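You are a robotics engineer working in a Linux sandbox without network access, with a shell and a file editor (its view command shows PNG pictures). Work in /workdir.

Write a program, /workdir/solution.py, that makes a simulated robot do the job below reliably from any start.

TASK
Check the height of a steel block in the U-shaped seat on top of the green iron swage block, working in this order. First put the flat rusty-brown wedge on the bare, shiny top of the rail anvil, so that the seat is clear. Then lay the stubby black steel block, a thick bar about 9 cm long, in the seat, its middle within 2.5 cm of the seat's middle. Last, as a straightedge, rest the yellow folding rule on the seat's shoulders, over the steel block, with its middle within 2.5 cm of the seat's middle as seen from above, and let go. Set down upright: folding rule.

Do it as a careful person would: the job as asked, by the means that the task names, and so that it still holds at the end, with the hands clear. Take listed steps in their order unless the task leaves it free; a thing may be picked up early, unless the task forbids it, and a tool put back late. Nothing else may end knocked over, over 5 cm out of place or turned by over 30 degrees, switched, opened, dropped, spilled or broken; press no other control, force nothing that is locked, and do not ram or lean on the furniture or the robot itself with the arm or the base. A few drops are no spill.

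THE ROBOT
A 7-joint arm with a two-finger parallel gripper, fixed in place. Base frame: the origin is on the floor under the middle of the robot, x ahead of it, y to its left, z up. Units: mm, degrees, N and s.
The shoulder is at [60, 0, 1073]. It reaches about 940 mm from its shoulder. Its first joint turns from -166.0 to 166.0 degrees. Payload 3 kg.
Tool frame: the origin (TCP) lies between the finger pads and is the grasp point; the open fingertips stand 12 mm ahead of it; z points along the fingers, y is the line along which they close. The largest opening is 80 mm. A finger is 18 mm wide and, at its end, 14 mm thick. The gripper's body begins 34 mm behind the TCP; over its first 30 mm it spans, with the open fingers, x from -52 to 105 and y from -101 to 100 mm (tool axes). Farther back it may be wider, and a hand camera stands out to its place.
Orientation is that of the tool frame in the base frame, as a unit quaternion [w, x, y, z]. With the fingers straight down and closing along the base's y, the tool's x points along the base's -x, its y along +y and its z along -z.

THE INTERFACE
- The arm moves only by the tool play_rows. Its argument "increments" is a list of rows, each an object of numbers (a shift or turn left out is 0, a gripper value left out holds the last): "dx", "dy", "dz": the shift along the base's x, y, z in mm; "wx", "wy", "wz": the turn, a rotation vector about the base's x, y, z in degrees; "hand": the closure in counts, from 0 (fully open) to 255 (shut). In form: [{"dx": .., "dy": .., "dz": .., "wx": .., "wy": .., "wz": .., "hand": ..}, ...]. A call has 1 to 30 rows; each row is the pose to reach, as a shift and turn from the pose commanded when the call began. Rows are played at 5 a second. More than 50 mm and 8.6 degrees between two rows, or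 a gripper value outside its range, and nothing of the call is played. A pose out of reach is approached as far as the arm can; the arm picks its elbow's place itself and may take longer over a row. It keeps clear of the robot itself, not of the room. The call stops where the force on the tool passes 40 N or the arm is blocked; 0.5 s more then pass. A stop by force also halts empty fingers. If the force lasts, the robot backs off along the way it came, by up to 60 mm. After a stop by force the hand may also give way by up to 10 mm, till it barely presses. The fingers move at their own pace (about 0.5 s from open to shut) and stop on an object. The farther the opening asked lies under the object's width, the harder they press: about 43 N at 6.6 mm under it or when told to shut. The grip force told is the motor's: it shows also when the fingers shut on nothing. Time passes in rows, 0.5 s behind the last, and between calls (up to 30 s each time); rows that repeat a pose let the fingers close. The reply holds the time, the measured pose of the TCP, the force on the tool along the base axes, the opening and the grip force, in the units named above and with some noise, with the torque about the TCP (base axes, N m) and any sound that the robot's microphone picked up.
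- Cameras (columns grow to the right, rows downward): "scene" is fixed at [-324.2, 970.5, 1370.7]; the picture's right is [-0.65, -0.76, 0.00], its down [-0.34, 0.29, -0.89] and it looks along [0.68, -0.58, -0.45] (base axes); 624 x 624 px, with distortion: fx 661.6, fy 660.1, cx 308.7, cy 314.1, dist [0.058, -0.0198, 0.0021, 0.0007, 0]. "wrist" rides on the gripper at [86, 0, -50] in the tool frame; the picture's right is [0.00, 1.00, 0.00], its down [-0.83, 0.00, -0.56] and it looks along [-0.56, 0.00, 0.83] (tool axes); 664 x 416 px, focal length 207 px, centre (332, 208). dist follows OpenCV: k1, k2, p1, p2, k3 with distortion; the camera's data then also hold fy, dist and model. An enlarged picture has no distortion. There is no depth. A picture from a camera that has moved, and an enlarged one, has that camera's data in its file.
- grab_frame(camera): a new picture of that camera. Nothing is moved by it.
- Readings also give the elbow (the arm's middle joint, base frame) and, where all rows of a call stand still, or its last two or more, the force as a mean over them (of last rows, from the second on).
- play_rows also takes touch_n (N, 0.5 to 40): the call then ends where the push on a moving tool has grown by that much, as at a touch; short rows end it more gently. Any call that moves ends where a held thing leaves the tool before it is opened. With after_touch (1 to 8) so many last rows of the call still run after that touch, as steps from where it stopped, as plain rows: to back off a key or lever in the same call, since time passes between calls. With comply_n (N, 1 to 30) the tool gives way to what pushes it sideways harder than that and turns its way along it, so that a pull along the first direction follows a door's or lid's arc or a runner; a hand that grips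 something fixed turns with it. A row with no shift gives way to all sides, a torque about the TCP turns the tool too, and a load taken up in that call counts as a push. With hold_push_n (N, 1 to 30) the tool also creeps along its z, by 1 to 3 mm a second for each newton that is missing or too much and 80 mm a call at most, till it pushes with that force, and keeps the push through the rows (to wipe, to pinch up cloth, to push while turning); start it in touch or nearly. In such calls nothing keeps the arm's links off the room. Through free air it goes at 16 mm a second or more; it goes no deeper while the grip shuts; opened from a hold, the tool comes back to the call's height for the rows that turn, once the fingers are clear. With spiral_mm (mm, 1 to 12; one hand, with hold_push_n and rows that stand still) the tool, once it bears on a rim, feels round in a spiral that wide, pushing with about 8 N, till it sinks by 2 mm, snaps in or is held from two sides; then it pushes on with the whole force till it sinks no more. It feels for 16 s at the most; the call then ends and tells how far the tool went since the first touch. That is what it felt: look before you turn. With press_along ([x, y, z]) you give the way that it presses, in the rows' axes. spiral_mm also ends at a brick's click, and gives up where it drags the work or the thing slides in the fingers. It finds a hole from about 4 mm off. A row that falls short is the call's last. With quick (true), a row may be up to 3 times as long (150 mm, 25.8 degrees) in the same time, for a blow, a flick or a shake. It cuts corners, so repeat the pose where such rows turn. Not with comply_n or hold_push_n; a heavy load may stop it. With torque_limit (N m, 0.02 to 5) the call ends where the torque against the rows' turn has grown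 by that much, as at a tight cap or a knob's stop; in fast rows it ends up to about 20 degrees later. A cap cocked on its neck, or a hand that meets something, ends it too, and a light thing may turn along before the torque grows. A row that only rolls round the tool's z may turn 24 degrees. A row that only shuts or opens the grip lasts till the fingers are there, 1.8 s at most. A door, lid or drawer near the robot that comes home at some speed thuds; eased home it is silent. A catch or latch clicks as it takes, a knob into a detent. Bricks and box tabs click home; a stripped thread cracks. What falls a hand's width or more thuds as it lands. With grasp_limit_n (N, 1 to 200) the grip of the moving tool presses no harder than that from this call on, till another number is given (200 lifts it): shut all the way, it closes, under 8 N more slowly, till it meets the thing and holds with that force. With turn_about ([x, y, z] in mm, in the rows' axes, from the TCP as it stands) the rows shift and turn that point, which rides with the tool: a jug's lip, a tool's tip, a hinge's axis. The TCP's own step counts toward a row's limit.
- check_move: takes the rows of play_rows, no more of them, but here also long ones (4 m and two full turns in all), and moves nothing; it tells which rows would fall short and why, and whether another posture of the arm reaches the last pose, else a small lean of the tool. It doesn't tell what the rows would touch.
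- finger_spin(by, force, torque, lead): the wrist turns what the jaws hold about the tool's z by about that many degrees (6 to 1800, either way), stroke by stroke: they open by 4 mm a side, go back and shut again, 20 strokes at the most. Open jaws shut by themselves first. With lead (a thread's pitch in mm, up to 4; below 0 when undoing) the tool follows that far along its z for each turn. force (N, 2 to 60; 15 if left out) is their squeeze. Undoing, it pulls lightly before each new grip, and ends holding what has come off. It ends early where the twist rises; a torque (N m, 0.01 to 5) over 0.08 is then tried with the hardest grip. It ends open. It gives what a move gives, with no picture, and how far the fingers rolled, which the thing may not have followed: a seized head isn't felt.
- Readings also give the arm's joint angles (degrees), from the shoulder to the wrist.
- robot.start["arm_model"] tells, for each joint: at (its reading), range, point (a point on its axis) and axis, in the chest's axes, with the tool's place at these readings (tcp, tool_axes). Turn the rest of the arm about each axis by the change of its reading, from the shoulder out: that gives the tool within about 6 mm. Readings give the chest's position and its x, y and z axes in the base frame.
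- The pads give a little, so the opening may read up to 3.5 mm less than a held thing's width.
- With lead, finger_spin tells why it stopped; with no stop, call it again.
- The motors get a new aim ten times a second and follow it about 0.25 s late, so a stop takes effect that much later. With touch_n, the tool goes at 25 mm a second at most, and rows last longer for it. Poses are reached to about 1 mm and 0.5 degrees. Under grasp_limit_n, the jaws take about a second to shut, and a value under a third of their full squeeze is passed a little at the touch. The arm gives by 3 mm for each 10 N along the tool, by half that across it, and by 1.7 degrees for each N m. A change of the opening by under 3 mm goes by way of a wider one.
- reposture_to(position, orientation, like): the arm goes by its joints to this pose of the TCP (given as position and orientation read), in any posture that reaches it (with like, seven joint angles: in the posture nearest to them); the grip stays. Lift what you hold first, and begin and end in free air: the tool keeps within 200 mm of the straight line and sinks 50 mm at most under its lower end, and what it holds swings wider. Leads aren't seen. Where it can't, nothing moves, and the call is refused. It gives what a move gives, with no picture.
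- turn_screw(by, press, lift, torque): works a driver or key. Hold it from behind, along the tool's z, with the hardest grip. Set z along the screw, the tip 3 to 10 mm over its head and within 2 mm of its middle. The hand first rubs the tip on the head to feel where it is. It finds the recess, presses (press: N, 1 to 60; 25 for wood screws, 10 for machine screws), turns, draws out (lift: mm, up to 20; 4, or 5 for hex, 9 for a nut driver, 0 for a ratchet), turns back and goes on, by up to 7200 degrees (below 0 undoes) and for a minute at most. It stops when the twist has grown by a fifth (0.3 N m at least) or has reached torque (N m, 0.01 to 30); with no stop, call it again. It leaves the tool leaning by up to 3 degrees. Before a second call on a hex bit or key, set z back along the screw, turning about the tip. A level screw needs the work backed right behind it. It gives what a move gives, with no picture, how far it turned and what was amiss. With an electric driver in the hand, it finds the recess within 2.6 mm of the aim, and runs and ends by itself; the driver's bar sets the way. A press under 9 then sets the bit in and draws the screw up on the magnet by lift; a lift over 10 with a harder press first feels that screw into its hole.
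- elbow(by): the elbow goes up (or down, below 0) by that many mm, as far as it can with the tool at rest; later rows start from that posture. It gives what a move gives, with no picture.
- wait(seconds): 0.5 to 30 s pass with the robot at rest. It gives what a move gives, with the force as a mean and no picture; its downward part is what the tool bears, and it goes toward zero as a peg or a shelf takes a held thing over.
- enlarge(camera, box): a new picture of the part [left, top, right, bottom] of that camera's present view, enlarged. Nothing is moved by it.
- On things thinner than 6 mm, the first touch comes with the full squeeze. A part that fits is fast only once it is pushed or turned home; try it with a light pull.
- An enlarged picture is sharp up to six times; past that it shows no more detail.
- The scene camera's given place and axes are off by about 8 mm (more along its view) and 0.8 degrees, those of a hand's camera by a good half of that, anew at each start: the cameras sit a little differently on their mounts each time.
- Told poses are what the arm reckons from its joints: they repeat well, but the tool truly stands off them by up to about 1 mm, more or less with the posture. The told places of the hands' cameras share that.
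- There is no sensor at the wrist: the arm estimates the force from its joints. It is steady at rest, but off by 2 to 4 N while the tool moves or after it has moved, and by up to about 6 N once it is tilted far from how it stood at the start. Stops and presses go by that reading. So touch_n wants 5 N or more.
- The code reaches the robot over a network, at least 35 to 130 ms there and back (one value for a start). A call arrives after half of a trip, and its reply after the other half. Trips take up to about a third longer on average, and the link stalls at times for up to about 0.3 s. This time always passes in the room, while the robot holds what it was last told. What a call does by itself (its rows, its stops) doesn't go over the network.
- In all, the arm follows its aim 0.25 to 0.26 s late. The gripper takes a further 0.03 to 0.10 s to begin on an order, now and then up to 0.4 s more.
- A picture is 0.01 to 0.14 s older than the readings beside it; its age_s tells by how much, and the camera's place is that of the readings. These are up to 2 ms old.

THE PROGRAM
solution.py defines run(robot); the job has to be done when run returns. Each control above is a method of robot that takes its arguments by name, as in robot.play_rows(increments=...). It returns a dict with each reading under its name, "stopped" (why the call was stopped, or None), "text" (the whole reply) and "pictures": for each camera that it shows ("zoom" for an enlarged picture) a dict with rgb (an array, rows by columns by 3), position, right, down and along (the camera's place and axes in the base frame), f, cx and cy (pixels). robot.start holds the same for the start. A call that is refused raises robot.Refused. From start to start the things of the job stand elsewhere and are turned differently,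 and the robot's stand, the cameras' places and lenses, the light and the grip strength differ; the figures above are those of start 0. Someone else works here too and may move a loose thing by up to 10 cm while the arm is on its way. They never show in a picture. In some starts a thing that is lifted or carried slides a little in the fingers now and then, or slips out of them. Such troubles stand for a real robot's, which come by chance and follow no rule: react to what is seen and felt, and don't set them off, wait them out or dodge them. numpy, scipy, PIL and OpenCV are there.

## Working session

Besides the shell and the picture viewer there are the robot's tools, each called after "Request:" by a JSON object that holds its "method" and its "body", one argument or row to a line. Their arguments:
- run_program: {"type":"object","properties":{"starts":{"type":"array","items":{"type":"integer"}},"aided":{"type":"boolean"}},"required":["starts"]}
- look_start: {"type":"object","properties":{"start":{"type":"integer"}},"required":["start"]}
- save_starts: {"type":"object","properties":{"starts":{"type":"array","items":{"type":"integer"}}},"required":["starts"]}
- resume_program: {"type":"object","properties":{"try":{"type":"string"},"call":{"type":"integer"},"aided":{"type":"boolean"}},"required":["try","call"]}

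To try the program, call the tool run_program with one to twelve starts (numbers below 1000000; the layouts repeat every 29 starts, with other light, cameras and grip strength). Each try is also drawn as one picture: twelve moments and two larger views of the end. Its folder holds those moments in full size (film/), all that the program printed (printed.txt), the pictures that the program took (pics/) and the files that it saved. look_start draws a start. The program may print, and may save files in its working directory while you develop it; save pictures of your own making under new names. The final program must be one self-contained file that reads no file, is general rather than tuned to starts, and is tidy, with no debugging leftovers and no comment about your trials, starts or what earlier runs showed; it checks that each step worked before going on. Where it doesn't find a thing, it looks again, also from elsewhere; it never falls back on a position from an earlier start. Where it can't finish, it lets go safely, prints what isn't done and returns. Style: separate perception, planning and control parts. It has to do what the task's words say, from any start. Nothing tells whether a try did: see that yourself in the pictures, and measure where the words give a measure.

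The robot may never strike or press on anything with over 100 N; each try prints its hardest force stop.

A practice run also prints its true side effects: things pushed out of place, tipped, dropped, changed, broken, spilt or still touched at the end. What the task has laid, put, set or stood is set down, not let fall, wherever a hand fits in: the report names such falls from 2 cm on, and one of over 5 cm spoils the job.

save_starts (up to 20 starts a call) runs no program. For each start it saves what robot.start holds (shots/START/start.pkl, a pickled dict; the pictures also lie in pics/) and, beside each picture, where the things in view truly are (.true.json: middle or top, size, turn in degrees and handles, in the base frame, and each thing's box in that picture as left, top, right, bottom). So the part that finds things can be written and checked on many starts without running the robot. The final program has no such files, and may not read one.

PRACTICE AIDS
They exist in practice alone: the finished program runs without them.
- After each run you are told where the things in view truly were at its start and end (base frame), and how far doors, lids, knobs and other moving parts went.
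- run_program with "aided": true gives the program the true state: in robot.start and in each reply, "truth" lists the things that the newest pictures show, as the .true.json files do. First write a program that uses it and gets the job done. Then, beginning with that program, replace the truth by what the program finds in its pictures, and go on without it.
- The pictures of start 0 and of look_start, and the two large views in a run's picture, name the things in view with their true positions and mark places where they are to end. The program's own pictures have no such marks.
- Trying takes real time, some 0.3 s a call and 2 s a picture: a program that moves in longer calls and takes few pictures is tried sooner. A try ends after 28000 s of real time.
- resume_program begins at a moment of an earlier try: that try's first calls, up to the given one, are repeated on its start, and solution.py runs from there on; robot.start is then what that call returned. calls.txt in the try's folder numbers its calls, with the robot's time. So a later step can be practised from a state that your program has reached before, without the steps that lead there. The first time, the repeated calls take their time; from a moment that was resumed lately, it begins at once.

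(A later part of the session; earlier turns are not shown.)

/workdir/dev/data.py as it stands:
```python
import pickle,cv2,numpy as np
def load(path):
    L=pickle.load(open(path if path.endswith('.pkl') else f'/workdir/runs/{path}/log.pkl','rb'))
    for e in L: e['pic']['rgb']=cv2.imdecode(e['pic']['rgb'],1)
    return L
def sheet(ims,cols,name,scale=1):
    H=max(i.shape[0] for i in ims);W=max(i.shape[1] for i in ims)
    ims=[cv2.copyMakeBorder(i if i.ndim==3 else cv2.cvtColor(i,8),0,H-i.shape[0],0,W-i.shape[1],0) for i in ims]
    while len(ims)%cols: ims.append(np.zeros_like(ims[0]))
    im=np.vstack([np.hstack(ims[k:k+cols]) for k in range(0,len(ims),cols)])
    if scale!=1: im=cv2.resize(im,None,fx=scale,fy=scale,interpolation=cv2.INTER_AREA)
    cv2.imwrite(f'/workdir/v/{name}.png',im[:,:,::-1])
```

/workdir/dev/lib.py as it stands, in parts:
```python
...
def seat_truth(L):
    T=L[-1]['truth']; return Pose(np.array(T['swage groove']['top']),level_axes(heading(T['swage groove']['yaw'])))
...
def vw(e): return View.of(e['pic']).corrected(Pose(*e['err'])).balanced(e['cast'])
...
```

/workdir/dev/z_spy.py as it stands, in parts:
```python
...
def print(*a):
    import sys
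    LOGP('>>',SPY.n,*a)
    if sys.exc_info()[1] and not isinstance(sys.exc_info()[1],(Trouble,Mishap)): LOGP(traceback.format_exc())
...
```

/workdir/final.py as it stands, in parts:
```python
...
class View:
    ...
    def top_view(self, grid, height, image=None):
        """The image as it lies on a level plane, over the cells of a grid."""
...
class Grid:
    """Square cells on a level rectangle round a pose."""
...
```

View /workdir/runs/021_start101/film.png

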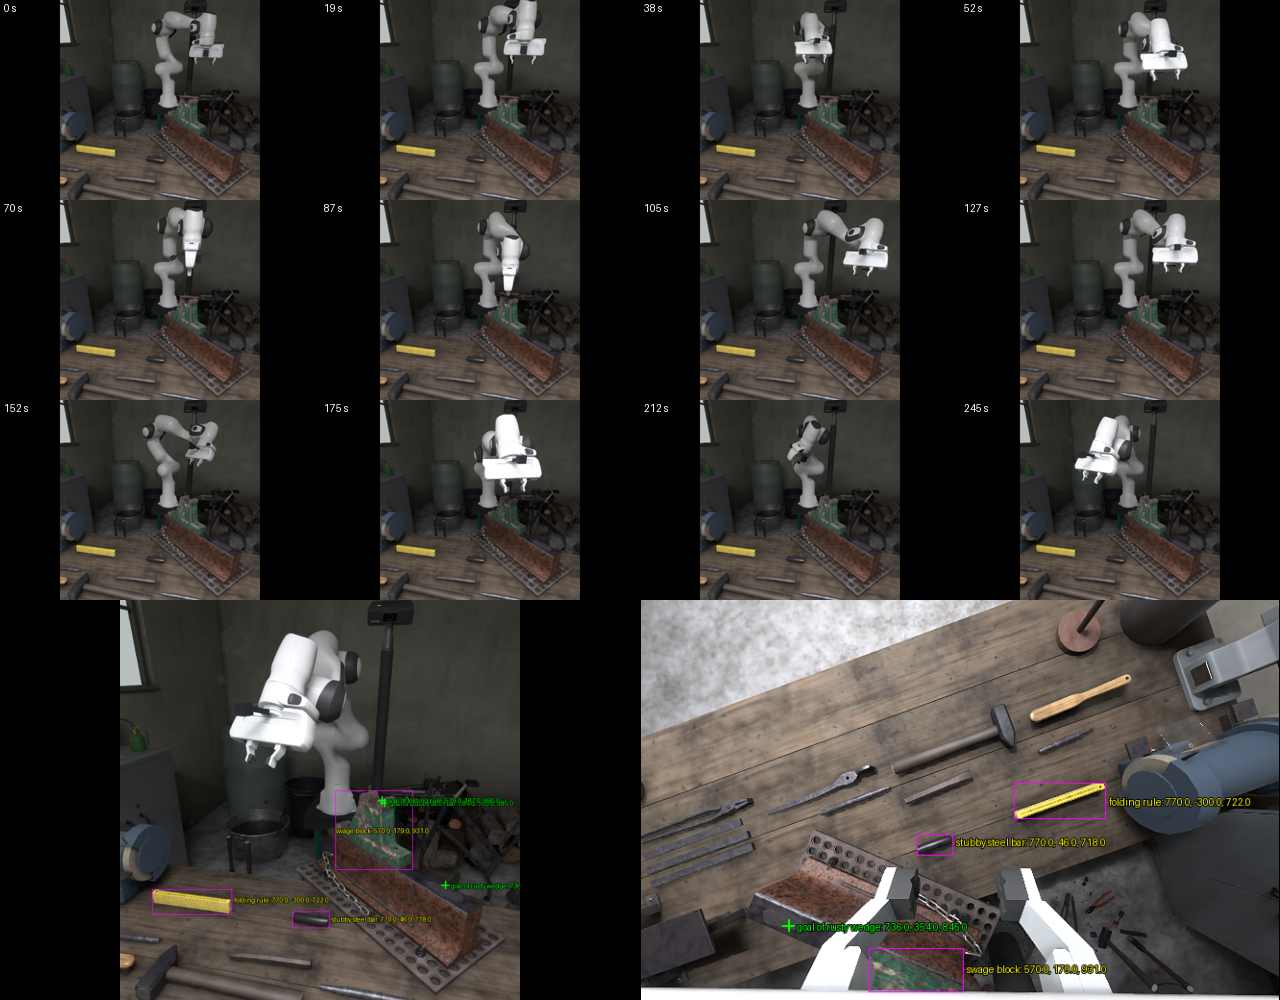

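```bash
cd /workdir && sed -n 1,60p dev/p1c_block.py; python3 -c "import mujoco" ; python3 -c "import pybullet"; nproc; cat dev/z_drop.py; cat dev/plan_lib.py; cat dev/mc.py
```

```text
def colour_cast(views):
    """The tint that light and camera give to the mostly grey room."""
    colours = np.concatenate([view.image.reshape(-1, 3) for view in views]) + 10
    return np.median(colours / colours.mean(1, keepdims=True), axis=0)


def hues(colours):
    """Red against green and green against blue, whatever the brightness."""
    red, green, blue = np.moveaxis(np.log(colours + 6), -1, 0)
    return red - green, green - blue


def ramp(values, zero, one):
    return np.clip((values - zero) / (one - zero), 0, 1)


def greenness(colours):
    red, yellow = hues(colours)
    return ramp(red, -0.14, -0.3) * ramp(yellow, 0, 0.08)


def rustiness(colours):
    red, yellow = hues(colours)
    return ramp(red, 0.1, 0.18) * ramp(yellow, 0.3, 0.18)


def blackness(colours):
    red, yellow = hues(colours)
    return ramp(red + yellow, 0.1, 0) * ramp(red, -0.2, -0.1) * ramp(colours.mean(-1), 220, 110)


def yellowness(colours):
    red, yellow = hues(colours)
    return ramp(yellow, 0.2, 0.4) * ramp(red, 0.25, 0.15)


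def coloured_places(views, shade, shoulder, radius):
    """Places within reach that show a colour from several sides, the likeliest first."""
    steps = np.arange(-960, 961, 20.0)
    offsets = np.stack(np.meshgrid(steps, steps, np.arange(-440, 101, 20.0)), -1)
    cells = shoulder + offsets
    logs, seen = np.zeros((2, *cells.shape[:3]))
    for view in views:
        sums = cv2.integral(shade(view.image).astype(np.float32))
        pixels, depth = view.project(cells), view.eye.to_inner(cells)[..., 2]
        size = np.array(view.image.shape[1::-1])
        half = view.focal * radius / np.maximum(depth, 100)[..., None]
        (left, top), (right, bottom) = (
            np.moveaxis(np.clip(pixels + side * half, 0, size).astype(int), -1, 0)
            for side in (-1, 1))
        total = sums[bottom, right] - sums[top, right] - sums[bottom, left] + sums[top, left]
        share = np.abs(total) / np.maximum(1, (right - left) * (bottom - top))
        inside = (depth > 100) & (pixels > 0).all(-1) & (pixels < size).all(-1)
        logs += inside * np.log(np.sqrt(share) + 0.03)
        seen += inside
    votes = np.exp(logs / np.maximum(seen, 1)) * np.sqrt(seen) * (seen >= 2)
    distance = np.linalg.norm(offsets[..., :2], axis=-1)
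    peaks = (votes == ndimage.maximum_filter(votes, 13)) & (votes > 0.15)
    peaks &= (distance > 250) & (distance < 940)
    peaks[..., [0, -1]] = False
2

# ---- dev overlay: topple the rule once, to practise the recovery
_carry=Hand.carry
def _c(h,goals,height):
    if h.grip.thing is RULE and not hasattr(h,'dropped'):
        h.dropped=True; a=h.arm
        sign=1 if int(SPY.start['pictures']['wrist']['rgb'].sum())%2 else -1
        along=(a.pose@h.grip.held).axes[:,0]
        h.move(a.pose.shifted(UP*25),10)
        h.move(Pose(a.pose.position,turn(along*sign*38)@a.pose.axes),10)
        a.set_opening(70); a.move(a.pose.shifted(UP*60)); h.grip=None
        raise Slip(a.pose.position)
    if h.grip.thing is RULE and h.grip.width>30: pass
    return _carry(h,goals,height)
Hand.carry=_c

_so=scale_outward
def scale_outward(v,p):
    r=_so(v,p)
    if abs(r.axes[2,2])<0.5 and SPY.start['position'][1]<0: r=r@Pose(np.zeros(3),turn(X*180))
    return r
exec(open('/workdir/dev/lib.py').read())
import json
def setup(n):
    st=pickle.load(open(f'/workdir/shots/{n}/start.pkl','rb'))
    T={}
    for c in ('scene','wrist'):
        j=json.load(open(f'/workdir/shots/{n}/pics/000_{c}.true.json'))
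        for t in (j['things'] if isinstance(j,dict) else j): T[t['name']]=t
    seat=np.array(T['swage groove']['top']); anvil=np.array(T['anvil face']['top'])
    w=Workplace(Block(Pose(seat,level_axes(anvil-seat)))); w.anvil=anvil; w.bench=705.; w.bench_side=-1
    axes = Rotation.from_quat(np.roll(st["orientation"], -1)).as_matrix()
    mount=Pose(np.array(st['position']),axes).inverse()@View.of(st['pictures']['wrist']).eye
    p=Planner(st,mount); p.solids=[*w.solids(),w.stock_rest()]; p.travel_height=w.top+145
    return st,T,w,p
exec(open('/workdir/dev/plan_lib.py').read())
def first(p,pose,picks):
    for grip,posture in picks:
        tool=grip.tool(pose); hover=tool.shifted(-70*tool.axes[:,2])
        ps=p.track(posture,straight(tool,hover,35))
        if ps is not None and p.gate(hover,ps[-1],p.travel_height): return grip,posture
_routes=Planner.routes
def plan(n,th,pose,w,p,st,verbose=True):
    t=time.time(); goals=w.goals(th,pose); g=first(p,pose,p.pickings(th,pose,goals,np.array(st['joint angles']),[]))
    if not g:
        if verbose: print(n,th.name[:5],'NONE')
        return
    grip,q=g; start=grip.tool(pose).shifted(UP*20); q=p.kinematics.solve([q],start.position,start.axes)[0][0]; t1=time.time()
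    way=p.carrying(grip,start,q,p.placings(grip,goals,q),w)
    s=''
    if way:
        P=np.array([w.block.pose.to_inner(x.position) for x in [start]+way[0]]); d=unit(np.diff(P,axis=0)+1e-9); k=[0]+[i+1 for i in range(len(d)-1) if d[i]@d[i+1]<0.995]+[len(P)-1]
        s=' '.join(str(P[i].round().astype(int)).replace('  ',' ') for i in k)+' rows %d'%len(P)
    if verbose: print(n,th.name[:5],grip.held.position.round(1),'lean',int(np.degrees(np.arcsin(abs(grip.held.axes[2,0])))+.5),'roll',grip.roll,int(grip.opening),'%.1f+%.1fs'%(t1-t,time.time()-t1),s or 'SWING')
    return grip,way
if __name__=='__main__' and sys.argv[1:]:
  for n in map(int,sys.argv[1:]):
    st,T,w,p=setup(n)
    for th,k in ((WEDGE,'rusty wedge'),(BAR,'stubby steel bar'),(RULE,'folding rule')): plan(n,th,tpose(T[k]),w,p,st)Traceback (most recent call last):
  File "<string>", line 1, in <module>
    import pybullet
ModuleNotFoundError: No module named 'pybullet'
```

```bash
cd /workdir && python3 -c "import mujoco; print(mujoco.__version__)"; sed -n 60,176p dev/p1c_block.py; cat dev/p2a_kin.py | sed -n 1,88p
```

```text
3.10.0
    peaks[..., [0, -1]] = False
    return list(cells[peaks][np.argsort(-votes[peaks])])


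class Block:
    """The swage block. Its pose is the seat's lowest middle, x toward the rail's bare end."""

    SECTION = np.array([
        (-155, -140), (-155, -109), (-112, -107), (-92, -100), (-80, -82), (-62, -35), (-48, 18),
        (-42, 26), (-35, 29), (-29, 26), (-22, 13), (-13, 3), (-2, -1), (10, 3), (18, 11),
        (22, 26), (29, 31), (38, 28), (44, 18), (48, -95), (56, -101), (113, -104), (113, -140)])
    WIDTH = 53
    SHOULDERS, FEET, SOLE = 30, -105, -140
    BOLT_HOLES = np.array([(-118, 3, -108), (77, 3, -103)])
    MARGIN = 250

    def __init__(self, pose):
        self.pose = pose

    @staticmethod
    @cache
    def section_distances():
        inside = cv2.fillPoly(np.zeros((2 * Block.MARGIN,) * 2, np.uint8),
                              [Block.SECTION[:, ::-1] + Block.MARGIN], 1)
        return ndimage.distance_transform_edt(1 - inside) - ndimage.distance_transform_edt(inside)

    def gaps(self, points):
        """How far points lie outside the block's section, and how far off its middle plane."""
        x, y, z = np.moveaxis(self.pose.to_inner(points), -1, 0)
        return ndimage.map_coordinates(self.section_distances(), np.array([x, z]) + self.MARGIN,
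                                       order=1, mode="nearest") + 0.5, np.abs(y)

    def distance(self, points):
        outside, aside = self.gaps(points)
        aside = aside - self.WIDTH / 2
        return (np.hypot(np.maximum(outside, 0), np.maximum(aside, 0))
                + np.minimum(np.maximum(outside, aside), 0))

    def support(self, points, tolerance):
        """For each point, how well it lies on the block's upper side."""
        outside, aside = self.gaps(points)
        return np.exp(-0.5 * (outside / tolerance) ** 2 - (aside / (26 + tolerance)) ** 4)


def find_block(views, place):
    """The block near a place, or None."""
    points = surface_points(views, place, 440, 1.5, place[2] + np.arange(-140, 230, 1.5))
    if len(points) < 1000:
        return None
    points = points[::3]
    crowd = cKDTree(points).query_ball_point(points, 25, return_length=True)
    if crowd.max() < 120:
        return None
    crest = points[crowd >= 120, 2].max()
    top = np.median(points[(crowd >= 120) & (points[:, 2] > crest - 50)], axis=0)

    def block_at(values):
        return Block(Pose(values[:3], level_axes(heading(values[3]))))

    def misfit(values, tolerance):
        return -block_at(values).support(points, tolerance).sum()

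    guesses = [np.r_[top[:2], top[2] - 26, yaw] for yaw in range(0, 360, 8)]
    fits = []
    for values in sorted(guesses, key=lambda values: misfit(values, 8))[:8]:
        for tolerance in (5, 2):
            simplex = values + np.vstack([np.zeros(4), np.eye(4) * tolerance])
            values = minimize(misfit, values, (tolerance,), "Nelder-Mead",
                              options={"initial_simplex": simplex, "xatol": 0.1, "fatol": 0.5}).x
        fits.append(values)
    block = block_at(min(fits, key=lambda values: misfit(values, 2)))
    along = block.pose.to_inner(points)[block.support(points, 2) > 0.4, 0]
    parts = np.histogram(along, [-155, -60, -10, 45, 113])[0]
    if parts[1:3].min() < 20 or parts[[0, 3]].sum() < 80:
        return None
    return block


def dark_spot(views, point, diameter):
    """The middle of a dark disc within 12 mm of a point and at its height, or None."""
    grid = Grid(Pose(point, np.eye(3)), (24 + 2 * diameter,) * 2, 0.5)
    radii = np.hypot(*(np.indices((int(4 * diameter) | 1,) * 2) - 2 * diameter)) * grid.cell
    disc, ring = radii < diameter / 2 - 0.5, np.abs(radii - diameter / 2 - 2) < 1.5
    kernel = (ring / ring.sum() - disc / disc.sum()).astype(np.float32)
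    contrasts = [cv2.matchTemplate(np.nan_to_num(view.top_view(grid, point[2]).mean(2)) ** 0.5,
                                   kernel, cv2.TM_CCORR) for view in views]
    contrast = np.sort(contrasts, axis=0)[-2:].mean(0)
    row, column = np.unravel_index(contrast.argmax(), contrast.shape)
    if contrast.max() < 3:
        return None
    return grid.points(column + len(kernel) // 2, row + len(kernel) // 2, point[2])


def aligned_on_holes(block, views):
    """The block, set exactly by the bolt holes in its feet, or None if they don't show."""
    holes = [dark_spot(views, hole, 12) for hole in block.pose.to_outer(Block.BOLT_HOLES)]
    if any(hole is None for hole in holes):
        return None
    span = np.linalg.norm(holes[1] - holes[0]) - np.linalg.norm(np.diff(Block.BOLT_HOLES, axis=0))
    axes = level_axes(holes[1] - holes[0])
    position = np.mean(holes, axis=0) - axes @ Block.BOLT_HOLES.mean(0)
    return Block(Pose(position, axes)) if abs(span) < 4 else None


def bare_rail_middle(views, block):
    """The middle of the rail's top beyond the block's foot, or None if there is no room."""
    expected = block.pose.to_outer([215, 0, Block.SOLE])
    points = surface_points(views, expected, 280, 1.5, expected[2] + np.arange(-30, 30, 1.0))
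    x, y, z = block.pose.to_inner(points).T
    on_top = (x > 118) & (np.abs(y) < 25) & (np.abs(z - Block.SOLE) < 6)
    if on_top.sum() < 200:
        return None
    near, far = np.percentile(x[on_top], (1, 99))
    middle = block.pose.to_outer([(near + far) / 2, 0, np.median(z[on_top])])
    return middle if far - near > 130 else None


# ------------------------------------------------------------------------------------------
# Planning
# ------------------------------------------------------------------------------------------

class Kinematics:
    """The arm as a chain of joints, wrapped in balls. All methods work on many postures."""

    # Along the forearm back from the wrist, to its side, and radius.
    FOREARM = [(330, 0, 60), (270, 0, 60), (220, 0, 58), (180, 45, 48), (140, 75, 36),
               (100, 85, 34), (55, 88, 38), (0, 82, 52), (0, 30, 55), (0, -10, 52)]
    # In the tool's axes, and radius: wrist, gripper body and camera.
    HAND = ([(0, 0, -back, 50) for back in (235, 200, 165, 135)]
            + [(0, side, -68, 34) for side in (-70, -35, 0, 35, 70)]
            + [(84, 0, -60, 26), (-24, 0, -62, 28)])
    LEAST_BEND = 38

    def __init__(self, start):
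        model = start["arm_model"]
        chest = Pose(np.array(start["chest position"]), np.array(start["chest axes"]).T)
        self.rest = np.array(model["at"])
        self.limits = np.array(model["range"])
        self.points = chest.to_outer(model["point"])
        self.axes = unit(np.array(model["axis"]) @ chest.axes.T)
        tool_axes = Rotation.from_matrix(np.array(model["tool_axes"]).T).as_matrix()
        self.tool = chest @ Pose(np.array(model["tcp"]), tool_axes)
        self.shoulder = self.points[1]

    def chain(self, joints):
        """Each joint's point and axis, and the tool's position and axes."""
        rotation = np.tile(np.eye(3), (len(joints), 1, 1))
        shift = np.zeros((len(joints), 3))
        points, axes = [], []
        for point, axis, angle in zip(self.points, self.axes, (joints - self.rest).T):
            points.append(rotation @ point + shift)
            axes.append(rotation @ axis)
            rotation = rotation @ turn(angle[:, None] * axis)
            shift = points[-1] - rotation @ point
        return (np.stack(points, 1), np.stack(axes, 1),
                rotation @ self.tool.position + shift, rotation @ self.tool.axes)

    def solve(self, joints, positions, tool_axes, steps=20, keep_swivel=False):
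        """Postures near the given ones that reach the poses, and whether they do."""
        joints = np.array(joints, float)
        for _ in range(steps):
            points, axes, tcp, tool = self.chain(joints)
            twist = Rotation.from_matrix(tool_axes @ tool.transpose(0, 2, 1)).as_rotvec()
            error = np.hstack([(positions - tcp) / 300, twist])
            jacobian = np.concatenate([np.cross(axes, tcp[:, None] - points) / 300, axes], 2)
            if keep_swivel:
                jacobian[:, 2] = 0
            normal = jacobian.transpose(0, 2, 1) @ jacobian + 1e-3 * np.eye(6)
            change = (jacobian @ np.linalg.solve(normal, error[..., None]))[..., 0]
            change /= np.maximum(1, np.abs(change).max(1, keepdims=True) / 0.4)
            joints += np.degrees(change)
            joints[:, 3] = np.maximum(joints[:, 3], self.LEAST_BEND)
        return joints, np.abs(error).max(1) < 0.004

    def reach(self, poses, swivels):
        """For each pose one posture for each swivel of the upper arm, and whether it is valid."""
        positions = np.repeat([pose.position for pose in poses], len(swivels), 0)
        tool_axes = np.repeat([pose.axes for pose in poses], len(swivels), 0)
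        swivel = np.tile(swivels, len(poses))
        azimuth = bearing(positions - self.shoulder)
        guess = np.tile([0.0, 30, 0, 80, 0, 70, 0], (len(swivel), 1))
        guess[:, 0] = azimuth - 0.6 * swivel
        guess[:, 2] = swivel
        guess[:, 6] = azimuth - bearing(-tool_axes[:, :, 0])
        joints, reached = self.solve(guess, positions, tool_axes, keep_swivel=True)
        middle = self.limits[6].mean()
        joints[:, 6] = (joints[:, 6] - middle + 180) % 360 - 180 + middle
        return joints, reached & (self.spare_angle(joints) > 6)

    def spare_angle(self, joints):
        return np.minimum(joints - self.limits[:, 0], self.limits[:, 1] - joints).min(1)

    def clearance(self, joints, obstacles):
        """The least distance of arm and hand, without the fingers, from the obstacles."""
        points, axes, tcp, tool = self.chain(joints)
        balls = [(points[:, 3] + side * axes[:, 3], 62) for side in (-45, 0, 45)]
        balls += [(points[:, 5] - back * axes[:, 4] + side * axes[:, 5], radius)
                  for back, side, radius in self.FOREARM]
        balls += [(tcp + tool @ np.array(ball[:3], float), ball[3]) for ball in self.HAND]
        centres = np.stack([centre for centre, _ in balls], 1)
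        radii = np.array([radius for _, radius in balls])
        gaps = [(obstacle.distance(centres) - radii).min(1) for obstacle in obstacles]
        return np.min(gaps + [np.full(len(joints), 1000.0)], 0)
```

```bash
cd /workdir && cat dev/lib.py; cat dev/p1a_view.py dev/p1b_relief.py
```

```text
import sys,glob,time,pickle,os
sys.path.insert(0,'/workdir/dev')
from data import *
exec(''.join(open(f).read() for f in sorted(glob.glob('/workdir/dev/p[012]*.py'))))
np.set_printoptions(suppress=True,precision=1,linewidth=170)
RUNS=['005_start4','005_start14']+['008_start%d'%s for s in (31,32,35,38,40,41,44,46,47,48)]
def seat_truth(L):
    T=L[-1]['truth']; return Pose(np.array(T['swage groove']['top']),level_axes(heading(T['swage groove']['yaw'])))
def views(L,tag,err=None):
    V=[View.of(e['pic']) for e in L if e['tag']==tag]
    return [v.corrected(err) for v in V] if err is not None else V
def truth(L,tag): return [e for e in L if e['tag']==tag][-1]['truth']
def mount(r):
    p,a=pickle.load(open('/workdir/dev/mounts.pkl','rb'))[r]; return Pose(p*[1,1,0],a)
def draw_points(P,S,size,cell,lo,hi):
    q=S.to_inner(P); n=int(size/cell); im=np.zeros((n,n,3),np.uint8)
    c=cv2.applyColorMap(np.clip((P[:,2]-lo)/(hi-lo)*255,0,255).astype(np.uint8)[:,None],cv2.COLORMAP_TURBO)[:,0,::-1]
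    u=(q[:,0]/cell+n/2).astype(int); v=(-q[:,1]/cell+n/2).astype(int); ok=(u>=0)&(u<n-1)&(v>=0)&(v<n-1)
    for a in (0,1):
        for b in (0,1): im[v[ok]+a,u[ok]+b]=c[ok]
    return im
OLD=RUNS
RUNS=['011_start%d'%s for s in (58, 60, 61, 62, 64, 65, 67, 68, 70, 72, 73, 75)]
def mount(r):
    p,a=pickle.load(open('/workdir/dev/mounts.pkl','rb'))[r]; return Pose(p,a)
def cast_of(L): return colour_cast(views(L,'sweep') or views(L,'sweep:raw'))
def bviews(L,tag,e):
    c=cast_of(L); return [v.balanced(c) for v in views(L,tag,e)]
NAME={'wedge':'rusty wedge','steel block':'stubby steel bar','folding rule':'folding rule'}
def perr(pose,t):
    F=Pose(np.array(t['centre']),level_axes(heading(t['yaw'])))
    return np.r_[F.to_inner(pose.position),(bearing(pose.axes[:,0])-t['yaw']+90)%180-90,np.degrees(np.arcsin(pose.axes[2,:2]))]
def overlay(v,thing,pose,crop=None):
    im=np.clip(v.image*1.3,0,255).astype(np.uint8)
    for p in v.project(pose.to_outer(thing.points[thing.edges_seen(pose.to_inner(v.eye.position))[0]])): cv2.circle(im,tuple(int(round(x)) for x in p),1,(0,255,255),-1)
    return im
def groups(L):
    G=[];last=None
    for e in L:
        if last is None or e['tag']!=last['tag'] or e['n']-last['n']>3: G.append([])
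        G[-1].append(e); last=e
    return G
def vw(e): return View.of(e['pic']).corrected(Pose(*e['err'])).balanced(e['cast'])
TH={t.name:t for t in (WEDGE,BAR,RULE)}
def tpose(t): return Pose(np.array(t['centre']),level_axes(heading(t['yaw'])))
def surveys(L,tag):
    """lists of close views per inspection"""
    out=[]
    for g in groups(L):
        if g[0]['tag']!=tag: continue
        k=0
        while k<len(g):
            two=k+1<len(g) and g[k+1]['n']==g[k]['n']+1
            out.append(g[k:k+8:2] if two else g[k:k+4]); k+=8 if two else 4
    return out
# ------------------------------------------------------------------------------------------
# Perception
# ------------------------------------------------------------------------------------------

@dataclass
class View:
    """A picture without distortion; the eye's axes are its right, its down and its depth."""
    image: np.ndarray
    eye: Pose
    focal: float
    centre: np.ndarray

    @classmethod
    def of(cls, picture):
        axes = np.column_stack([picture["right"], picture["down"], picture["along"]])
        eye = Pose(np.array(picture["position"], float), Rotation.from_matrix(axes).as_matrix())
        return cls(picture["rgb"].astype(np.float32), eye, picture["f"],
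                   np.array([picture["cx"], picture["cy"]]) - 0.5)

    def corrected(self, mount_error):
        return replace(self, eye=self.eye @ mount_error)

    def balanced(self, cast):
        return replace(self, image=self.image / cast)

    def project(self, points):
        local = self.eye.to_inner(points)
        return self.centre + self.focal * local[..., :2] / np.maximum(local[..., 2:], 1e-3)

    def sample(self, pixels, image=None):
        """The image at rows and columns of pixels, NaN outside."""
        image = self.image if image is None else image
        return cv2.remap(image, np.clip(pixels, -9, 9999).astype(np.float32), None,
                         cv2.INTER_LINEAR, borderValue=(np.nan,) * 3)

    def top_view(self, grid, height, image=None):
        """The image as it lies on a level plane, over the cells of a grid."""
        lens = np.array([[self.focal, 0, self.centre[0]], [0, self.focal, self.centre[1]],
                         [0, 0, 1]])
        corner = grid.points(0, 0, height) - self.eye.position
        plane = np.column_stack([grid.cell * grid.pose.axes[:, :2], corner])
        return cv2.warpPerspective(
            self.image if image is None else image, lens @ self.eye.axes.T @ plane,
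            grid.counts, flags=cv2.INTER_LINEAR | cv2.WARP_INVERSE_MAP,
            borderValue=(np.nan,) * 3)

    def softened(self, point, cell):
        """The image without the detail that is finer than a cell at that point."""
        pixels = cell * self.focal / self.eye.to_inner(point)[2]
        return cv2.GaussianBlur(self.image, (0, 0), max(0.5, 0.45 * pixels))


class Grid:
    """Square cells on a level rectangle round a pose."""

    def __init__(self, pose, size, cell):
        self.pose, self.cell = pose, cell
        self.counts = tuple(int(side / cell) | 1 for side in size)

    def points(self, columns, rows, heights):
        columns, rows, heights = np.broadcast_arrays(columns, rows, heights)
        offsets = (np.stack([columns, rows], -1) - np.array(self.counts) // 2) * self.cell
        level = self.pose.position[:2] + offsets @ self.pose.axes[:2, :2].T
        return np.concatenate([level, heights[..., None]], -1)


def mount_error(views, target):
    """How the hand camera truly stands to its told place: its rays to a feature must meet."""
    grid = Grid(Pose(target, np.eye(3)), (360, 360), 0.4)
    detector = cv2.SIFT_create(1500, contrastThreshold=0.015)
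    features = []
    for view in views:
        plan = view.top_view(grid, target[2], np.sqrt(255 * view.image.mean(2)))
        inside = cv2.erode(np.isfinite(plan).astype(np.uint8), np.ones((15, 15)))
        spots, codes = detector.detectAndCompute(np.nan_to_num(plan).astype(np.uint8), inside)
        if len(spots) > 1:
            points = grid.points(*np.array([spot.pt for spot in spots]).T, target[2])
            features.append((view.eye, unit(view.eye.to_inner(points)), codes))
    pairs = []
    for (eye, rays, codes), (other_eye, other_rays, other_codes) in combinations(features, 2):
        matches = [(best.queryIdx, best.trainIdx)
                   for best, second in cv2.BFMatcher().knnMatch(codes, other_codes, k=2)
                   if best.distance < 0.7 * second.distance]
        if matches:
            first, second = np.array(matches).T
            pairs.append((eye, rays[first], other_eye, other_rays[second]))

    def misses(step):
        error = Pose(step[:3], turn(step[3:]))
        gaps = [step / [15, 15, 15, 1.5, 1.5, 1.5]]
        for eye, rays, other_eye, other_rays in pairs:
            eye, other_eye = eye @ error, other_eye @ error
            normals = unit(np.cross(rays @ eye.axes.T, other_rays @ other_eye.axes.T))
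            gaps.append(normals @ (eye.position - other_eye.position))
        return np.concatenate(gaps)

    step = np.zeros(6)
    for tolerance in (5, 1.5, 0.5):
        step = least_squares(misses, step, loss="cauchy", f_scale=tolerance).x
    if np.sum(np.abs(misses(step)) < 1) < 100:
        return None
    return Pose(step[:3], turn(step[3:]))


def surface_points(views, target, size, cell, heights):
    """Points of the upward surfaces round a target: at their height the views look alike."""
    grid = Grid(Pose(target, np.eye(3)), (size, size), cell)
    patterns = []
    for view in views:
        grey = np.sqrt(view.softened(target, cell).mean(2))
        reach = 2.5 * cell * view.focal / view.eye.to_inner(target)[2]
        detail = grey - cv2.GaussianBlur(grey, (0, 0), reach)
        patterns.append(detail / np.sqrt(cv2.GaussianBlur(detail ** 2, (0, 0), reach) + 0.002))
    likeness = np.empty((len(heights), *grid.counts), np.float32)
    for layer, height in zip(likeness, heights):
        plans = np.array([view.top_view(grid, height, pattern)
                          for view, pattern in zip(views, patterns)])
        seen = np.isfinite(plans).sum(0)
        plans = np.nan_to_num(plans)
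        energy = (plans ** 2).sum(0)
        shared = (plans.sum(0) ** 2 - energy) * (seen > 2) / np.float32(len(views) - 1)
        layer[:] = (cv2.GaussianBlur(shared, (0, 0), 2.5)
                    / (cv2.GaussianBlur(energy, (0, 0), 2.5) + 0.1))
    best = likeness.argmax(0)
    level = ndimage.median_filter(best, 7)
    steady = ndimage.uniform_filter((np.abs(best - level) <= 2).astype(float), 7) > 0.75
    rows, columns = np.nonzero((likeness.max(0) > 0.5) & steady & (np.abs(best - level) <= 1))
    return grid.points(columns, rows, heights[best[rows, columns]])
```

```bash
cd /workdir && cat > dev/t3.py <<'E'
exec(open('/workdir/dev/lib.py').read())
L=load('021_start101') if 'load' in globals() else None
S=seat_truth(L)
ims=[]
W=[e for e in L if e['tag']=='workplace']
F=[e for e in L if e['tag'].startswith('find')]
for e,h in ((W[-1],-280),(W[-5],-280),(F[1],-280),(F[9],-271)):
    v=vw(e); g=Grid(S,(1000,1000),1.6)
    im=np.nan_to_num(v.top_view(g,S.position[2]+h)); im=np.clip(im*1.3,0,255).astype(np.uint8)[::-1].copy()
    n=im.shape[0]//2
    for k in range(-5,6):
        c=int(n+k*100/1.6); cv2.line(im,(c,0),(c,2*n),(0,255,255) if k else (255,0,0),1); cv2.line(im,(0,c),(2*n,c),(0,255,255) if k else (255,0,0),1)
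    ims.append(im)
cv2.imwrite('/workdir/tmp_a.png',np.vstack([np.hstack(ims[:2]),np.hstack(ims[2:])])[...,::-1])
E
cat dev/data.py | head -20; python3 dev/t3.py
```

```text
import pickle,cv2,numpy as np
def load(path):
    L=pickle.load(open(path if path.endswith('.pkl') else f'/workdir/runs/{path}/log.pkl','rb'))
    for e in L: e['pic']['rgb']=cv2.imdecode(e['pic']['rgb'],1)
    return L
def sheet(ims,cols,name,scale=1):
    H=max(i.shape[0] for i in ims);W=max(i.shape[1] for i in ims)
    ims=[cv2.copyMakeBorder(i if i.ndim==3 else cv2.cvtColor(i,8),0,H-i.shape[0],0,W-i.shape[1],0) for i in ims]
    while len(ims)%cols: ims.append(np.zeros_like(ims[0]))
    im=np.vstack([np.hstack(ims[k:k+cols]) for k in range(0,len(ims),cols)])
    if scale!=1: im=cv2.resize(im,None,fx=scale,fy=scale,interpolation=cv2.INTER_AREA)
    cv2.imwrite(f'/workdir/v/{name}.png',im[:,:,::-1])
```

View /workdir/tmp_a.png

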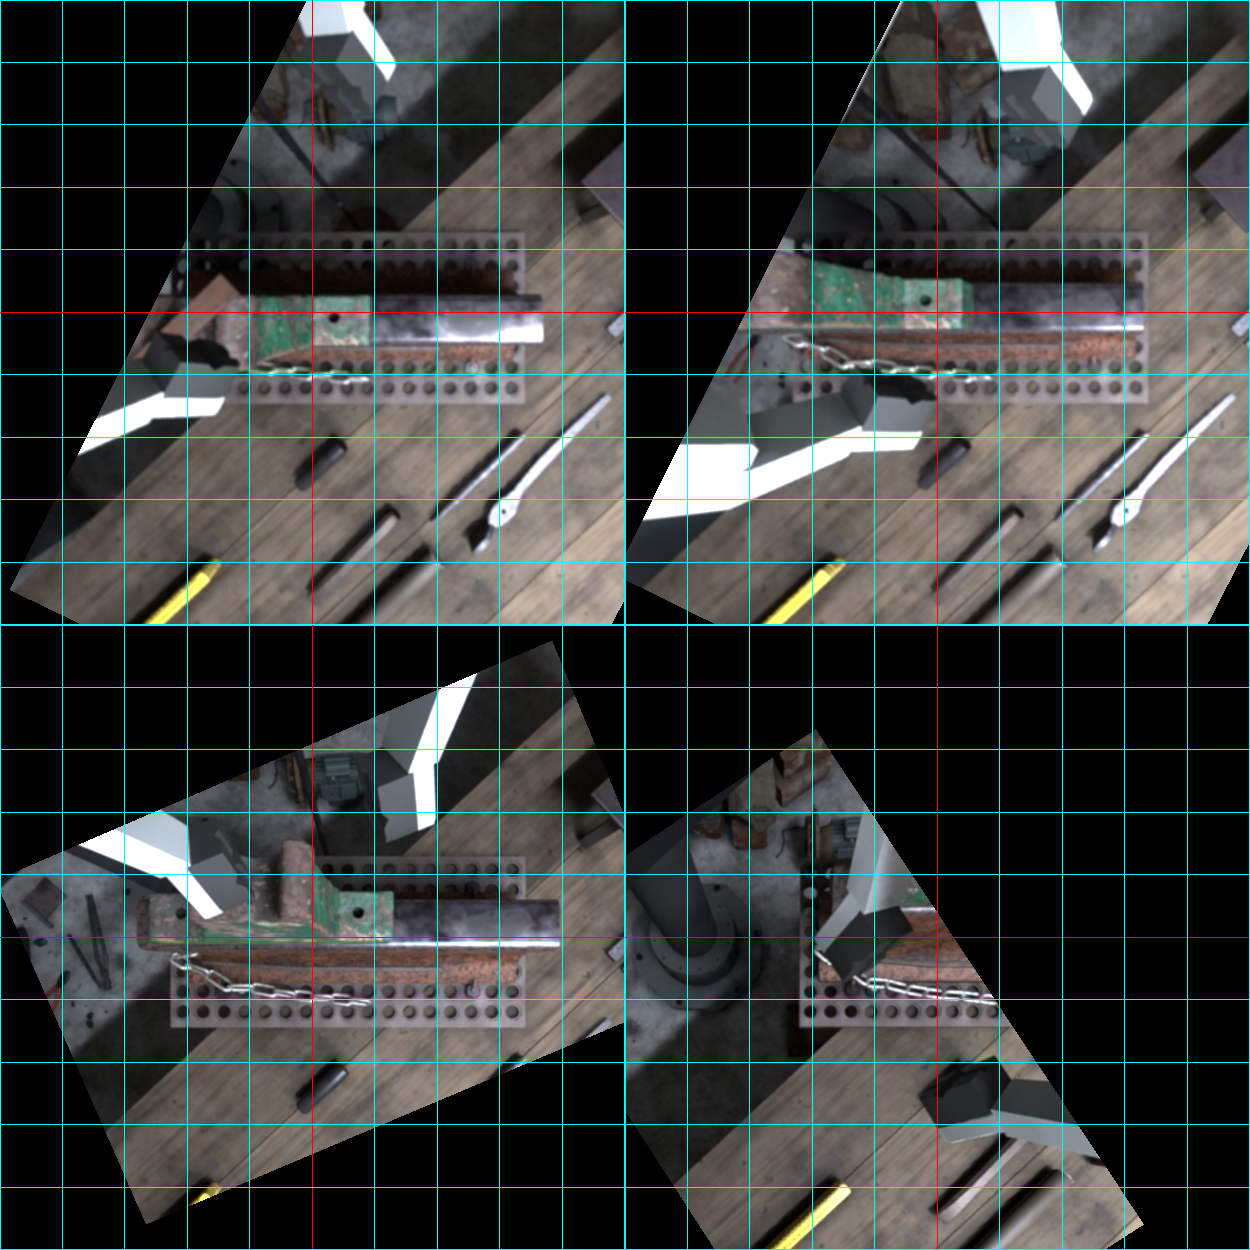

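```bash
cd /workdir && cat > dev/dropsim.py <<'E'
import numpy as np, mujoco, sys
from scipy.spatial.transform import Rotation as R
S=np.array([(-155,-140),(-155,-109),(-112,-107),(-92,-100),(-80,-82),(-62,-35),(-48,18),(-42,26),(-35,29),(-29,26),(-22,13),(-13,3),(-2,-1),(10,3),(18,11),(22,26),(29,31),(38,28),(44,18),(48,-95),(56,-101),(113,-104),(113,-140)])
def prism(name,pts,w):
    v=' '.join('%g %g %g'%(x/1e3,y/1e3,z/1e3) for x,z in pts for y in(-w/2,w/2)); return f'<mesh name="{name}" vertex="{v}"/>'
def model(shape,solref=0.006,mu=0.6,damp=1):
    P=[[(-155,-140),(-155,-109),(-92,-103),(113,-103),(113,-140)],[(-92,-103),(-62,-35),(-52,0),(44,0),(48,-103)],
       [(-52,0),(-48,18),(-42,26),(-35,29),(-29,26),(-22,13),(-10,0)],[(6,0),(18,11),(22,26),(29,31),(38,28),(44,18),(44,0)]]
    A=''.join(prism('b%d'%i,p,53) for i,p in enumerate(P))
    v=' '.join('%g %g %g'%(x/1e3,s*y/1e3,z/1e3) for x in(-180,316) for y,z in((65,-271),(65,-260),(9,-245)) for s in(-1,1))
    A+=f'<mesh name="fl" vertex="{v}"/>'
    G=''.join(f'<geom type="mesh" mesh="b{i}"/>' for i in range(4))+'<geom type="mesh" mesh="fl"/>'
    def box(x0,x1,y0,y1,z0,z1): return '<geom type="box" pos="%g %g %g" size="%g %g %g"/>'%((x0+x1)/2e3,(y0+y1)/2e3,(z0+z1)/2e3,(x1-x0)/2e3,(y1-y0)/2e3,(z1-z0)/2e3)
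    G+=box(-180,316,-29,29,-178,-140)+box(-180,316,-9,9,-250,-178)+box(-225,340,-135,125,-300,-271)
    a=np.radians(43); c=np.array([np.sin(a),-np.cos(a)])*0.4
    G+=f'<geom type="box" pos="{c[0]} {c[1]} -0.33" size="1.5 0.4 0.05" euler="0 0 43"/><geom type="plane" pos="0 0 -0.985" size="5 5 1"/>'
    geom={'wedge':'type="box" size="0.05 0.009 0.003" mass="0.09"','bar':'type="cylinder" size="0.0128 0.046" euler="0 90 0" mass="0.38" condim="6" friction="%g 0.005 0.0003"'%mu,'rule':'type="box" size="0.1175 0.00825 0.017" mass="0.1"'}[shape]
    return mujoco.MjModel.from_xml_string(f'<mujoco><option timestep="0.001" cone="elliptic" integrator="implicitfast"/><default><geom solref="{solref} {damp}" friction="{mu}"/></default><asset>{A}</asset><worldbody>{G}<body><freejoint/><geom {geom}/></body></worldbody></mujoco>')
rng=np.random.default_rng(0)
def drop(m,p,yaw,v,wz=0,kick=0.05,spin=2):
    d=mujoco.MjData(m); d.qpos[:3]=p/1e3; d.qpos[3:]=np.roll(R.from_euler('z',yaw,degrees=True).as_quat(),1)
    d.qvel[:3]=v/1e3+rng.normal(0,kick,3); d.qvel[3:]=rng.normal(0,spin,3)*[2,1,0.3]+[0,0,np.radians(wz)]
    for k in range(8):
        mujoco.mj_step(m,d,250)
        if d.qpos[2]<-0.5 or np.abs(d.qvel).max()<0.01: break
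    return d.qpos[:3]*1e3,R.from_quat(np.roll(d.qpos[3:],-1)).as_matrix()
def kind(p,ax):
    if p[2]<-400: return 'floor'
    if abs(ax[2,0])>0.45: return 'steep'
    if p[2]>-150: return 'top'
    if abs(p[1])<75 and -190<p[0]<330: return 'flange'
    if abs(p[1])<135 and -225<p[0]<340: return 'plate'
    return 'bench'
def along(route,speed,step=10):
    route=np.array(route,float)
    for a,b in zip(route,route[1:]):
        T=max(np.linalg.norm((b-a)[:3])/speed,abs(b-a)[3]/35); n=max(1,int(round(max(np.linalg.norm((b-a)[:3]),abs(b-a)[3])/step)))
        for i in range(n): x=a+(b-a)*(i+.5)/n; yield x[:3],x[3],(b-a)[:3]/T,(b-a)[3]/T,np.linalg.norm((b-a)[:3])/n,T/n
def rate(shape,route,speed,N=12,detail=False):
    ms=[model(shape,s,mu) for s in (0.004,0.008,0.015) for mu in (0.4,0.9)]
    K=('floor','steep','flange','plate','bench','top'); D=np.zeros(6); Tm=np.zeros(6); out=[]
    for p,yaw,v,wz,ds,dt in along(route,speed):
        res=[drop(ms[i%6],p+rng.normal(0,1.5,3),yaw,v,wz) for i in range(N)]; out+=[(ds,dt,*r) for r in res]
        c=np.array([sum(kind(*r)==k for r in res) for k in K])/N; D+=c*ds; Tm+=c*dt
        if detail: print(p.round(),round(yaw),c.round(2))
    return ' '.join('%s %3.0fmm/%.2fs'%x for x in zip(K,D,Tm)),out
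if __name__=='__main__':
  routes={
  'A now':[(0,0,34,43),(0,0,56,43),(0,0,56,0),(130,0,56,0),(218,0,-102,0),(218,0,-137,0)],
  'A low':[(0,0,34,43),(0,0,42,43),(0,0,42,0),(130,0,42,0),(218,0,-102,0),(218,0,-137,0)],
  'A far':[(0,0,34,43),(0,0,42,43),(0,0,42,0),(218,0,42,0),(218,0,-137,0)],
  'B keep yaw':[(0,0,34,43),(0,0,42,43),(130,0,42,43),(218,0,-102,0),(218,0,-137,0)],
  'B90':[(0,0,34,43),(0,0,42,43),(0,0,42,90),(170,0,42,90),(218,0,-122,90),(218,0,-122,0),(218,0,-137,0)],
  'D diag':[(0,0,34,43),(0,0,42,43),(110,-110,42,43),(218,-110,-102,0),(218,0,-122,0),(218,0,-137,0)],
  'D diag2':[(0,0,34,43),(0,0,42,43),(130,-50,42,43),(218,0,-102,0),(218,0,-137,0)],
  'E side':[(0,0,34,43),(0,0,42,43),(0,0,42,0),(30,-190,42,0),(218,-190,-122,0),(218,0,-122,0),(218,0,-137,0)],
  }
  for k,r in routes.items():
    for speed in (60,200): print('%-10s %3d'%(k,speed),rate('wedge',r,speed)[0],flush=True)
E
time python3 dev/dropsim.py
```

```text
A now       60 floor   3mm/0.06s steep  37mm/0.61s flange   6mm/0.10s plate  28mm/0.47s bench   4mm/0.10s top 289mm/6.02s
A now      200 floor   8mm/0.04s steep  29mm/0.15s flange   7mm/0.03s plate  18mm/0.09s bench   3mm/0.02s top 303mm/2.75s
A low       60 floor   3mm/0.05s steep  39mm/0.65s flange   2mm/0.03s plate  27mm/0.46s bench   2mm/0.04s top 268mm/5.69s
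A low      200 floor   4mm/0.02s steep  23mm/0.12s flange   3mm/0.02s plate  20mm/0.10s bench   4mm/0.05s top 287mm/2.64s
A far       60 floor   5mm/0.09s steep  34mm/0.56s flange   4mm/0.07s plate  18mm/0.30s bench   5mm/0.08s top 338mm/6.87s
A far      200 floor   6mm/0.03s steep  28mm/0.14s flange   6mm/0.03s plate  19mm/0.09s bench   4mm/0.02s top 343mm/2.94s
B keep yaw  60 floor   2mm/0.02s steep  10mm/0.17s flange   7mm/0.12s plate  55mm/0.92s bench  10mm/0.17s top 258mm/4.30s
B keep yaw 200 floor   3mm/0.02s steep   9mm/0.05s flange   7mm/0.04s plate  42mm/0.22s bench   9mm/0.05s top 271mm/1.72s
B90         60 floor   1mm/0.01s steep   0mm/0.00s flange  14mm/0.24s plate   8mm/0.14s bench   2mm/0.03s top 339mm/9.56s
B90        200 floor   7mm/0.03s steep   1mm/0.00s flange  14mm/0.07s plate   8mm/0.04s bench   3mm/0.01s top 331mm/5.57s
D diag      60 floor   0mm/0.00s steep   0mm/0.00s flange  39mm/0.66s plate 316mm/5.27s bench  39mm/0.65s top  76mm/1.26s
D diag     200 floor   0mm/0.00s steep   0mm/0.00s flange  55mm/0.28s plate 284mm/1.74s bench  55mm/0.29s top  76mm/0.38s
D diag2     60 floor   0mm/0.00s steep   5mm/0.08s flange  15mm/0.25s plate 107mm/1.78s bench  56mm/0.93s top 176mm/2.93s
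D diag2    200 floor   1mm/0.00s steep   2mm/0.01s flange  15mm/0.09s plate 109mm/0.64s bench  56mm/0.30s top 176mm/1.09s
E side      60 floor   0mm/0.00s steep   0mm/0.00s flange  51mm/0.85s plate 153mm/2.56s bench 374mm/6.23s top  77mm/2.51s
E side     200 floor   0mm/0.00s steep   0mm/0.00s flange  48mm/0.24s plate 129mm/0.64s bench 397mm/1.98s top  82mm/1.64s
real	0m52.084s
user	0m51.814s
sys	0m0.065s
```

```bash
cd /workdir && for d in runs/020_* runs/021_*; do echo "== $d"; grep -A3 "left t" $d/log.txt | grep -v "^>>\|^--" | grep "left t\|locate" | cut -c1-125; done | grep -B1 -A1 "left t" | grep -v "^--"; python3 dev/mc.py 101 2 3 15 17 | grep wedge
```

```text
== runs/020_start101
  stop 69 carry row 5: the held thing left th [-3. -4. 62.]
80 80 97 locate wedge 0.52 [-1.  2. 36.] err [-0.5  0.1  1.1 -2.  -0.   0. ] tilt 2
  stop 167 carry row 13: the held thing left t [  -8. -265. -193.]
  stop 232 carry row 8: the held thing left th [ -82. -277.  -44.]
== runs/020_start119
  stop 69 carry row 13: the held thing left t [175.   1. -18.] heard: thud, thud
80 80 99 locate wedge 0.25 [ 158.  -40. -141.] err [-441.8  541.7  842.5   54.6    0.     0. ] tilt 178
== runs/020_start120
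  stop 213 carry row 12: the held thing left t [-104. -355. -196.]
  stop 269 carry row 12: the held thing left t [ -54. -308. -194.]
== runs/020_start121
  stop 106 carry row 16: the held thing left t [  25. -186.   60.] heard: thud
130 130 171 locate steel block 0.28 [  55. -269. -269.] err [ 0.6  4.4 -2.1  0.4 -0.   0. ] tilt 0
== runs/020_start125
  stop 106 carry row 19: the held thing left t [  14. -119.   60.] heard: thud
130 130 171 locate steel block 0.29 [  26. -104. -270.] err [ 10.3 205.6  -2.6 -19.4   0.   -0. ] tilt 180
  stop 162 carry row 19: the held thing left t [  22. -171.   61.] heard: thud
186 186 246 locate steel block 0.25 [  26. -103. -270.] err [ -89.6 -186.7   -2.3   -2.6    0.     0. ] tilt 90
  stop 257 carry row 10: the held thing left t [ -61. -315. -193.]
== runs/020_start131
  stop 69 carry row 20: the held thing left t [113.  -2.  58.] heard: thud, thud, thud
80 80 107 locate wedge 0.25 [ 225.  -41. -150.] err [-60.  159.4 116.1  -6.6  -0.   -0. ] tilt 0
89 89 117 locate wedge 0.50 [ 148.  112. -264.] err [ 0.5 -1.5  2.1  0.3  0.   0. ] tilt 0
  stop 116 set row 7: the held thing left th [191.  33. 113.] heard: thud
127 127 178 locate wedge 0.20 [  59.   39. -103.] err [-304.8 -102.7  172.3  -20.4   -0.    -0. ] tilt 0
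== runs/020_start31
  stop 69 carry row 10: the held thing left t [124.  -1.  61.]
80 80 104 locate wedge 0.22 [ 193.  -41. -140.] err [130.9 -31.9 -85.5 -10.   -0.    0. ] tilt 89
== runs/020_start44
  stop 106 carry row 18: the held thing left t [  16. -146.   60.] heard: thud
130 130 177 locate steel block 0.26 [ -61.  -97. -268.] err [166.2  87.9  -1.8  57.   -0.   -0. ] tilt 135
== runs/020_start46
  stop 69 carry row 23: the held thing left t [143.  -1.  45.] heard: thud
80 80 104 locate wedge 0.59 [ 197.  -15. -136.] err [-0.5 -1.   0.6  0.   0.  -0. ] tilt 0
89 89 113 locate wedge 0.63 [ 197.  -15. -136.] err [-0.1 -0.7  0.4  0.4  0.   0. ] tilt 0
  stop 227 carry row 25: the held thing left t [  30. -230.  -61.] heard: thud
== runs/021_start101
  stop 70 carry row 14: the held thing left t [53. -3. 61.] heard: thud, thud, thud
81 81 101 locate wedge 0.10 [124.  42.   1.] err [ 123.5 -547.2  935.4   -1.2    0.     0. ] tilt 81
== runs/021_start119
  stop 138 carry row 9: the held thing left th [  20. -238. -200.]
162 162 220 locate steel block 0.71 [  -2. -257. -265.] err [ 1.   0.5  2.1 -0.3  0.  -0. ] tilt 0
  stop 172 carry row 9: the held thing left th [  19. -239. -199.]
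196 196 272 locate steel block 0.75 [  -9. -262. -265.] err [ 1.2  0.4  2.4 -0.5  0.  -0. ] tilt 0
  stop 219 carry row 20: the held thing left t [ 12. -89.  69.] heard: thud
243 243 336 locate steel block 0.12 [-111.  -87. -269.] err [ 62.4 294.1  -1.9 -68.6  -0.    0. ] tilt 90
== runs/021_start120
  stop 106 carry row 26: the held thing left t [  30. -230.  -86.] heard: thud
130 130 189 locate steel block 0.67 [  40. -240. -264.] err [-0.2 -0.3  2.2 -0.1  0.   0. ] tilt 0
== runs/021_start125
  stop 106 carry row 7: the held thing left th [  13. -244. -202.]
130 130 173 locate steel block 0.70 [  28. -248. -265.] err [ 0.6  1.1  2.9  0.1  0.  -0. ] tilt 45
  stop 139 carry row 5: the held thing left th [   8. -268. -244.]
163 163 222 locate steel block 0.68 [  38. -263. -265.] err [ 0.1  1.9  2.4  0.1  0.  -0. ] tilt 90
  stop 211 carry row 7: the held thing left th [-165. -410. -196.]
== runs/021_start131
  stop 106 carry row 19: the held thing left t [  24. -200.   71.] heard: thud
130 130 180 locate steel block 0.67 [  43. -210. -264.] err [ 0.6  0.4  3.2  0.4  0.  -0. ] tilt 0
  stop 139 carry row 5: the held thing left th [  41. -239. -241.]
163 163 232 locate steel block 0.58 [  67. -216. -265.] err [ 0.8  0.2  2.  -0.6 -0.   0. ] tilt 90
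== runs/021_start148
  stop 137 carry row 8: the held thing left th [ -17. -237. -201.]
161 161 210 locate steel block 0.68 [ -92. -262. -264.] err [ 1.7  2.4  2.6 -0.5  0.   0. ] tilt 45
  stop 235 carry row 8: the held thing left th [ -49. -305. -157.]
== runs/021_start152
== runs/021_start157
  stop 69 carry row 16: the held thing left t [171.  -2. -15.]
80 80 107 locate wedge 0.23 [ 159.  -41. -140.] err [ 145.  -126.2  131.6   56.8    0.    -0. ] tilt 171
== runs/021_start31
  stop 68 carry row 5: the held thing left th [-1. -2. 60.]
79 79 99 locate wedge 0.70 [-2. 19.  5.] err [-0.9  0.6  1.1 -1.1  0.  -0. ] tilt 11
101 wedge [-6.  0.  6.] lean 0 roll 0 32 1.9+0.2s [-4 -5 60] [-4 -5 60] [100 -3 60] [226  0 -88] rows 27
2 wedge [-6.  0.  6.] lean 0 roll 0 32 1.5+0.5s [-4 -4 60] [-4 -4 60] [127 -2 60] [214  0 -88] rows 18
3 wedge [-6.  0.  6.] lean 0 roll 0 32 1.7+0.6s [-3 -3 60] [-3 -3 60] [127 -1 60] [214  0 -88] rows 18
15 wedge [-6.  0.  6.] lean 0 roll 0 32 1.5+0.2s [-4 -4 60] [-4 -4 60] [127 -2 60] [214  0 -88] rows 18
17 wedge [-6.  0.  6.] lean 0 roll 0 32 1.5+0.2s [-4 -4 60] [-4 -4 60] [99 -2 60] [226  0 -88] rows 27
```

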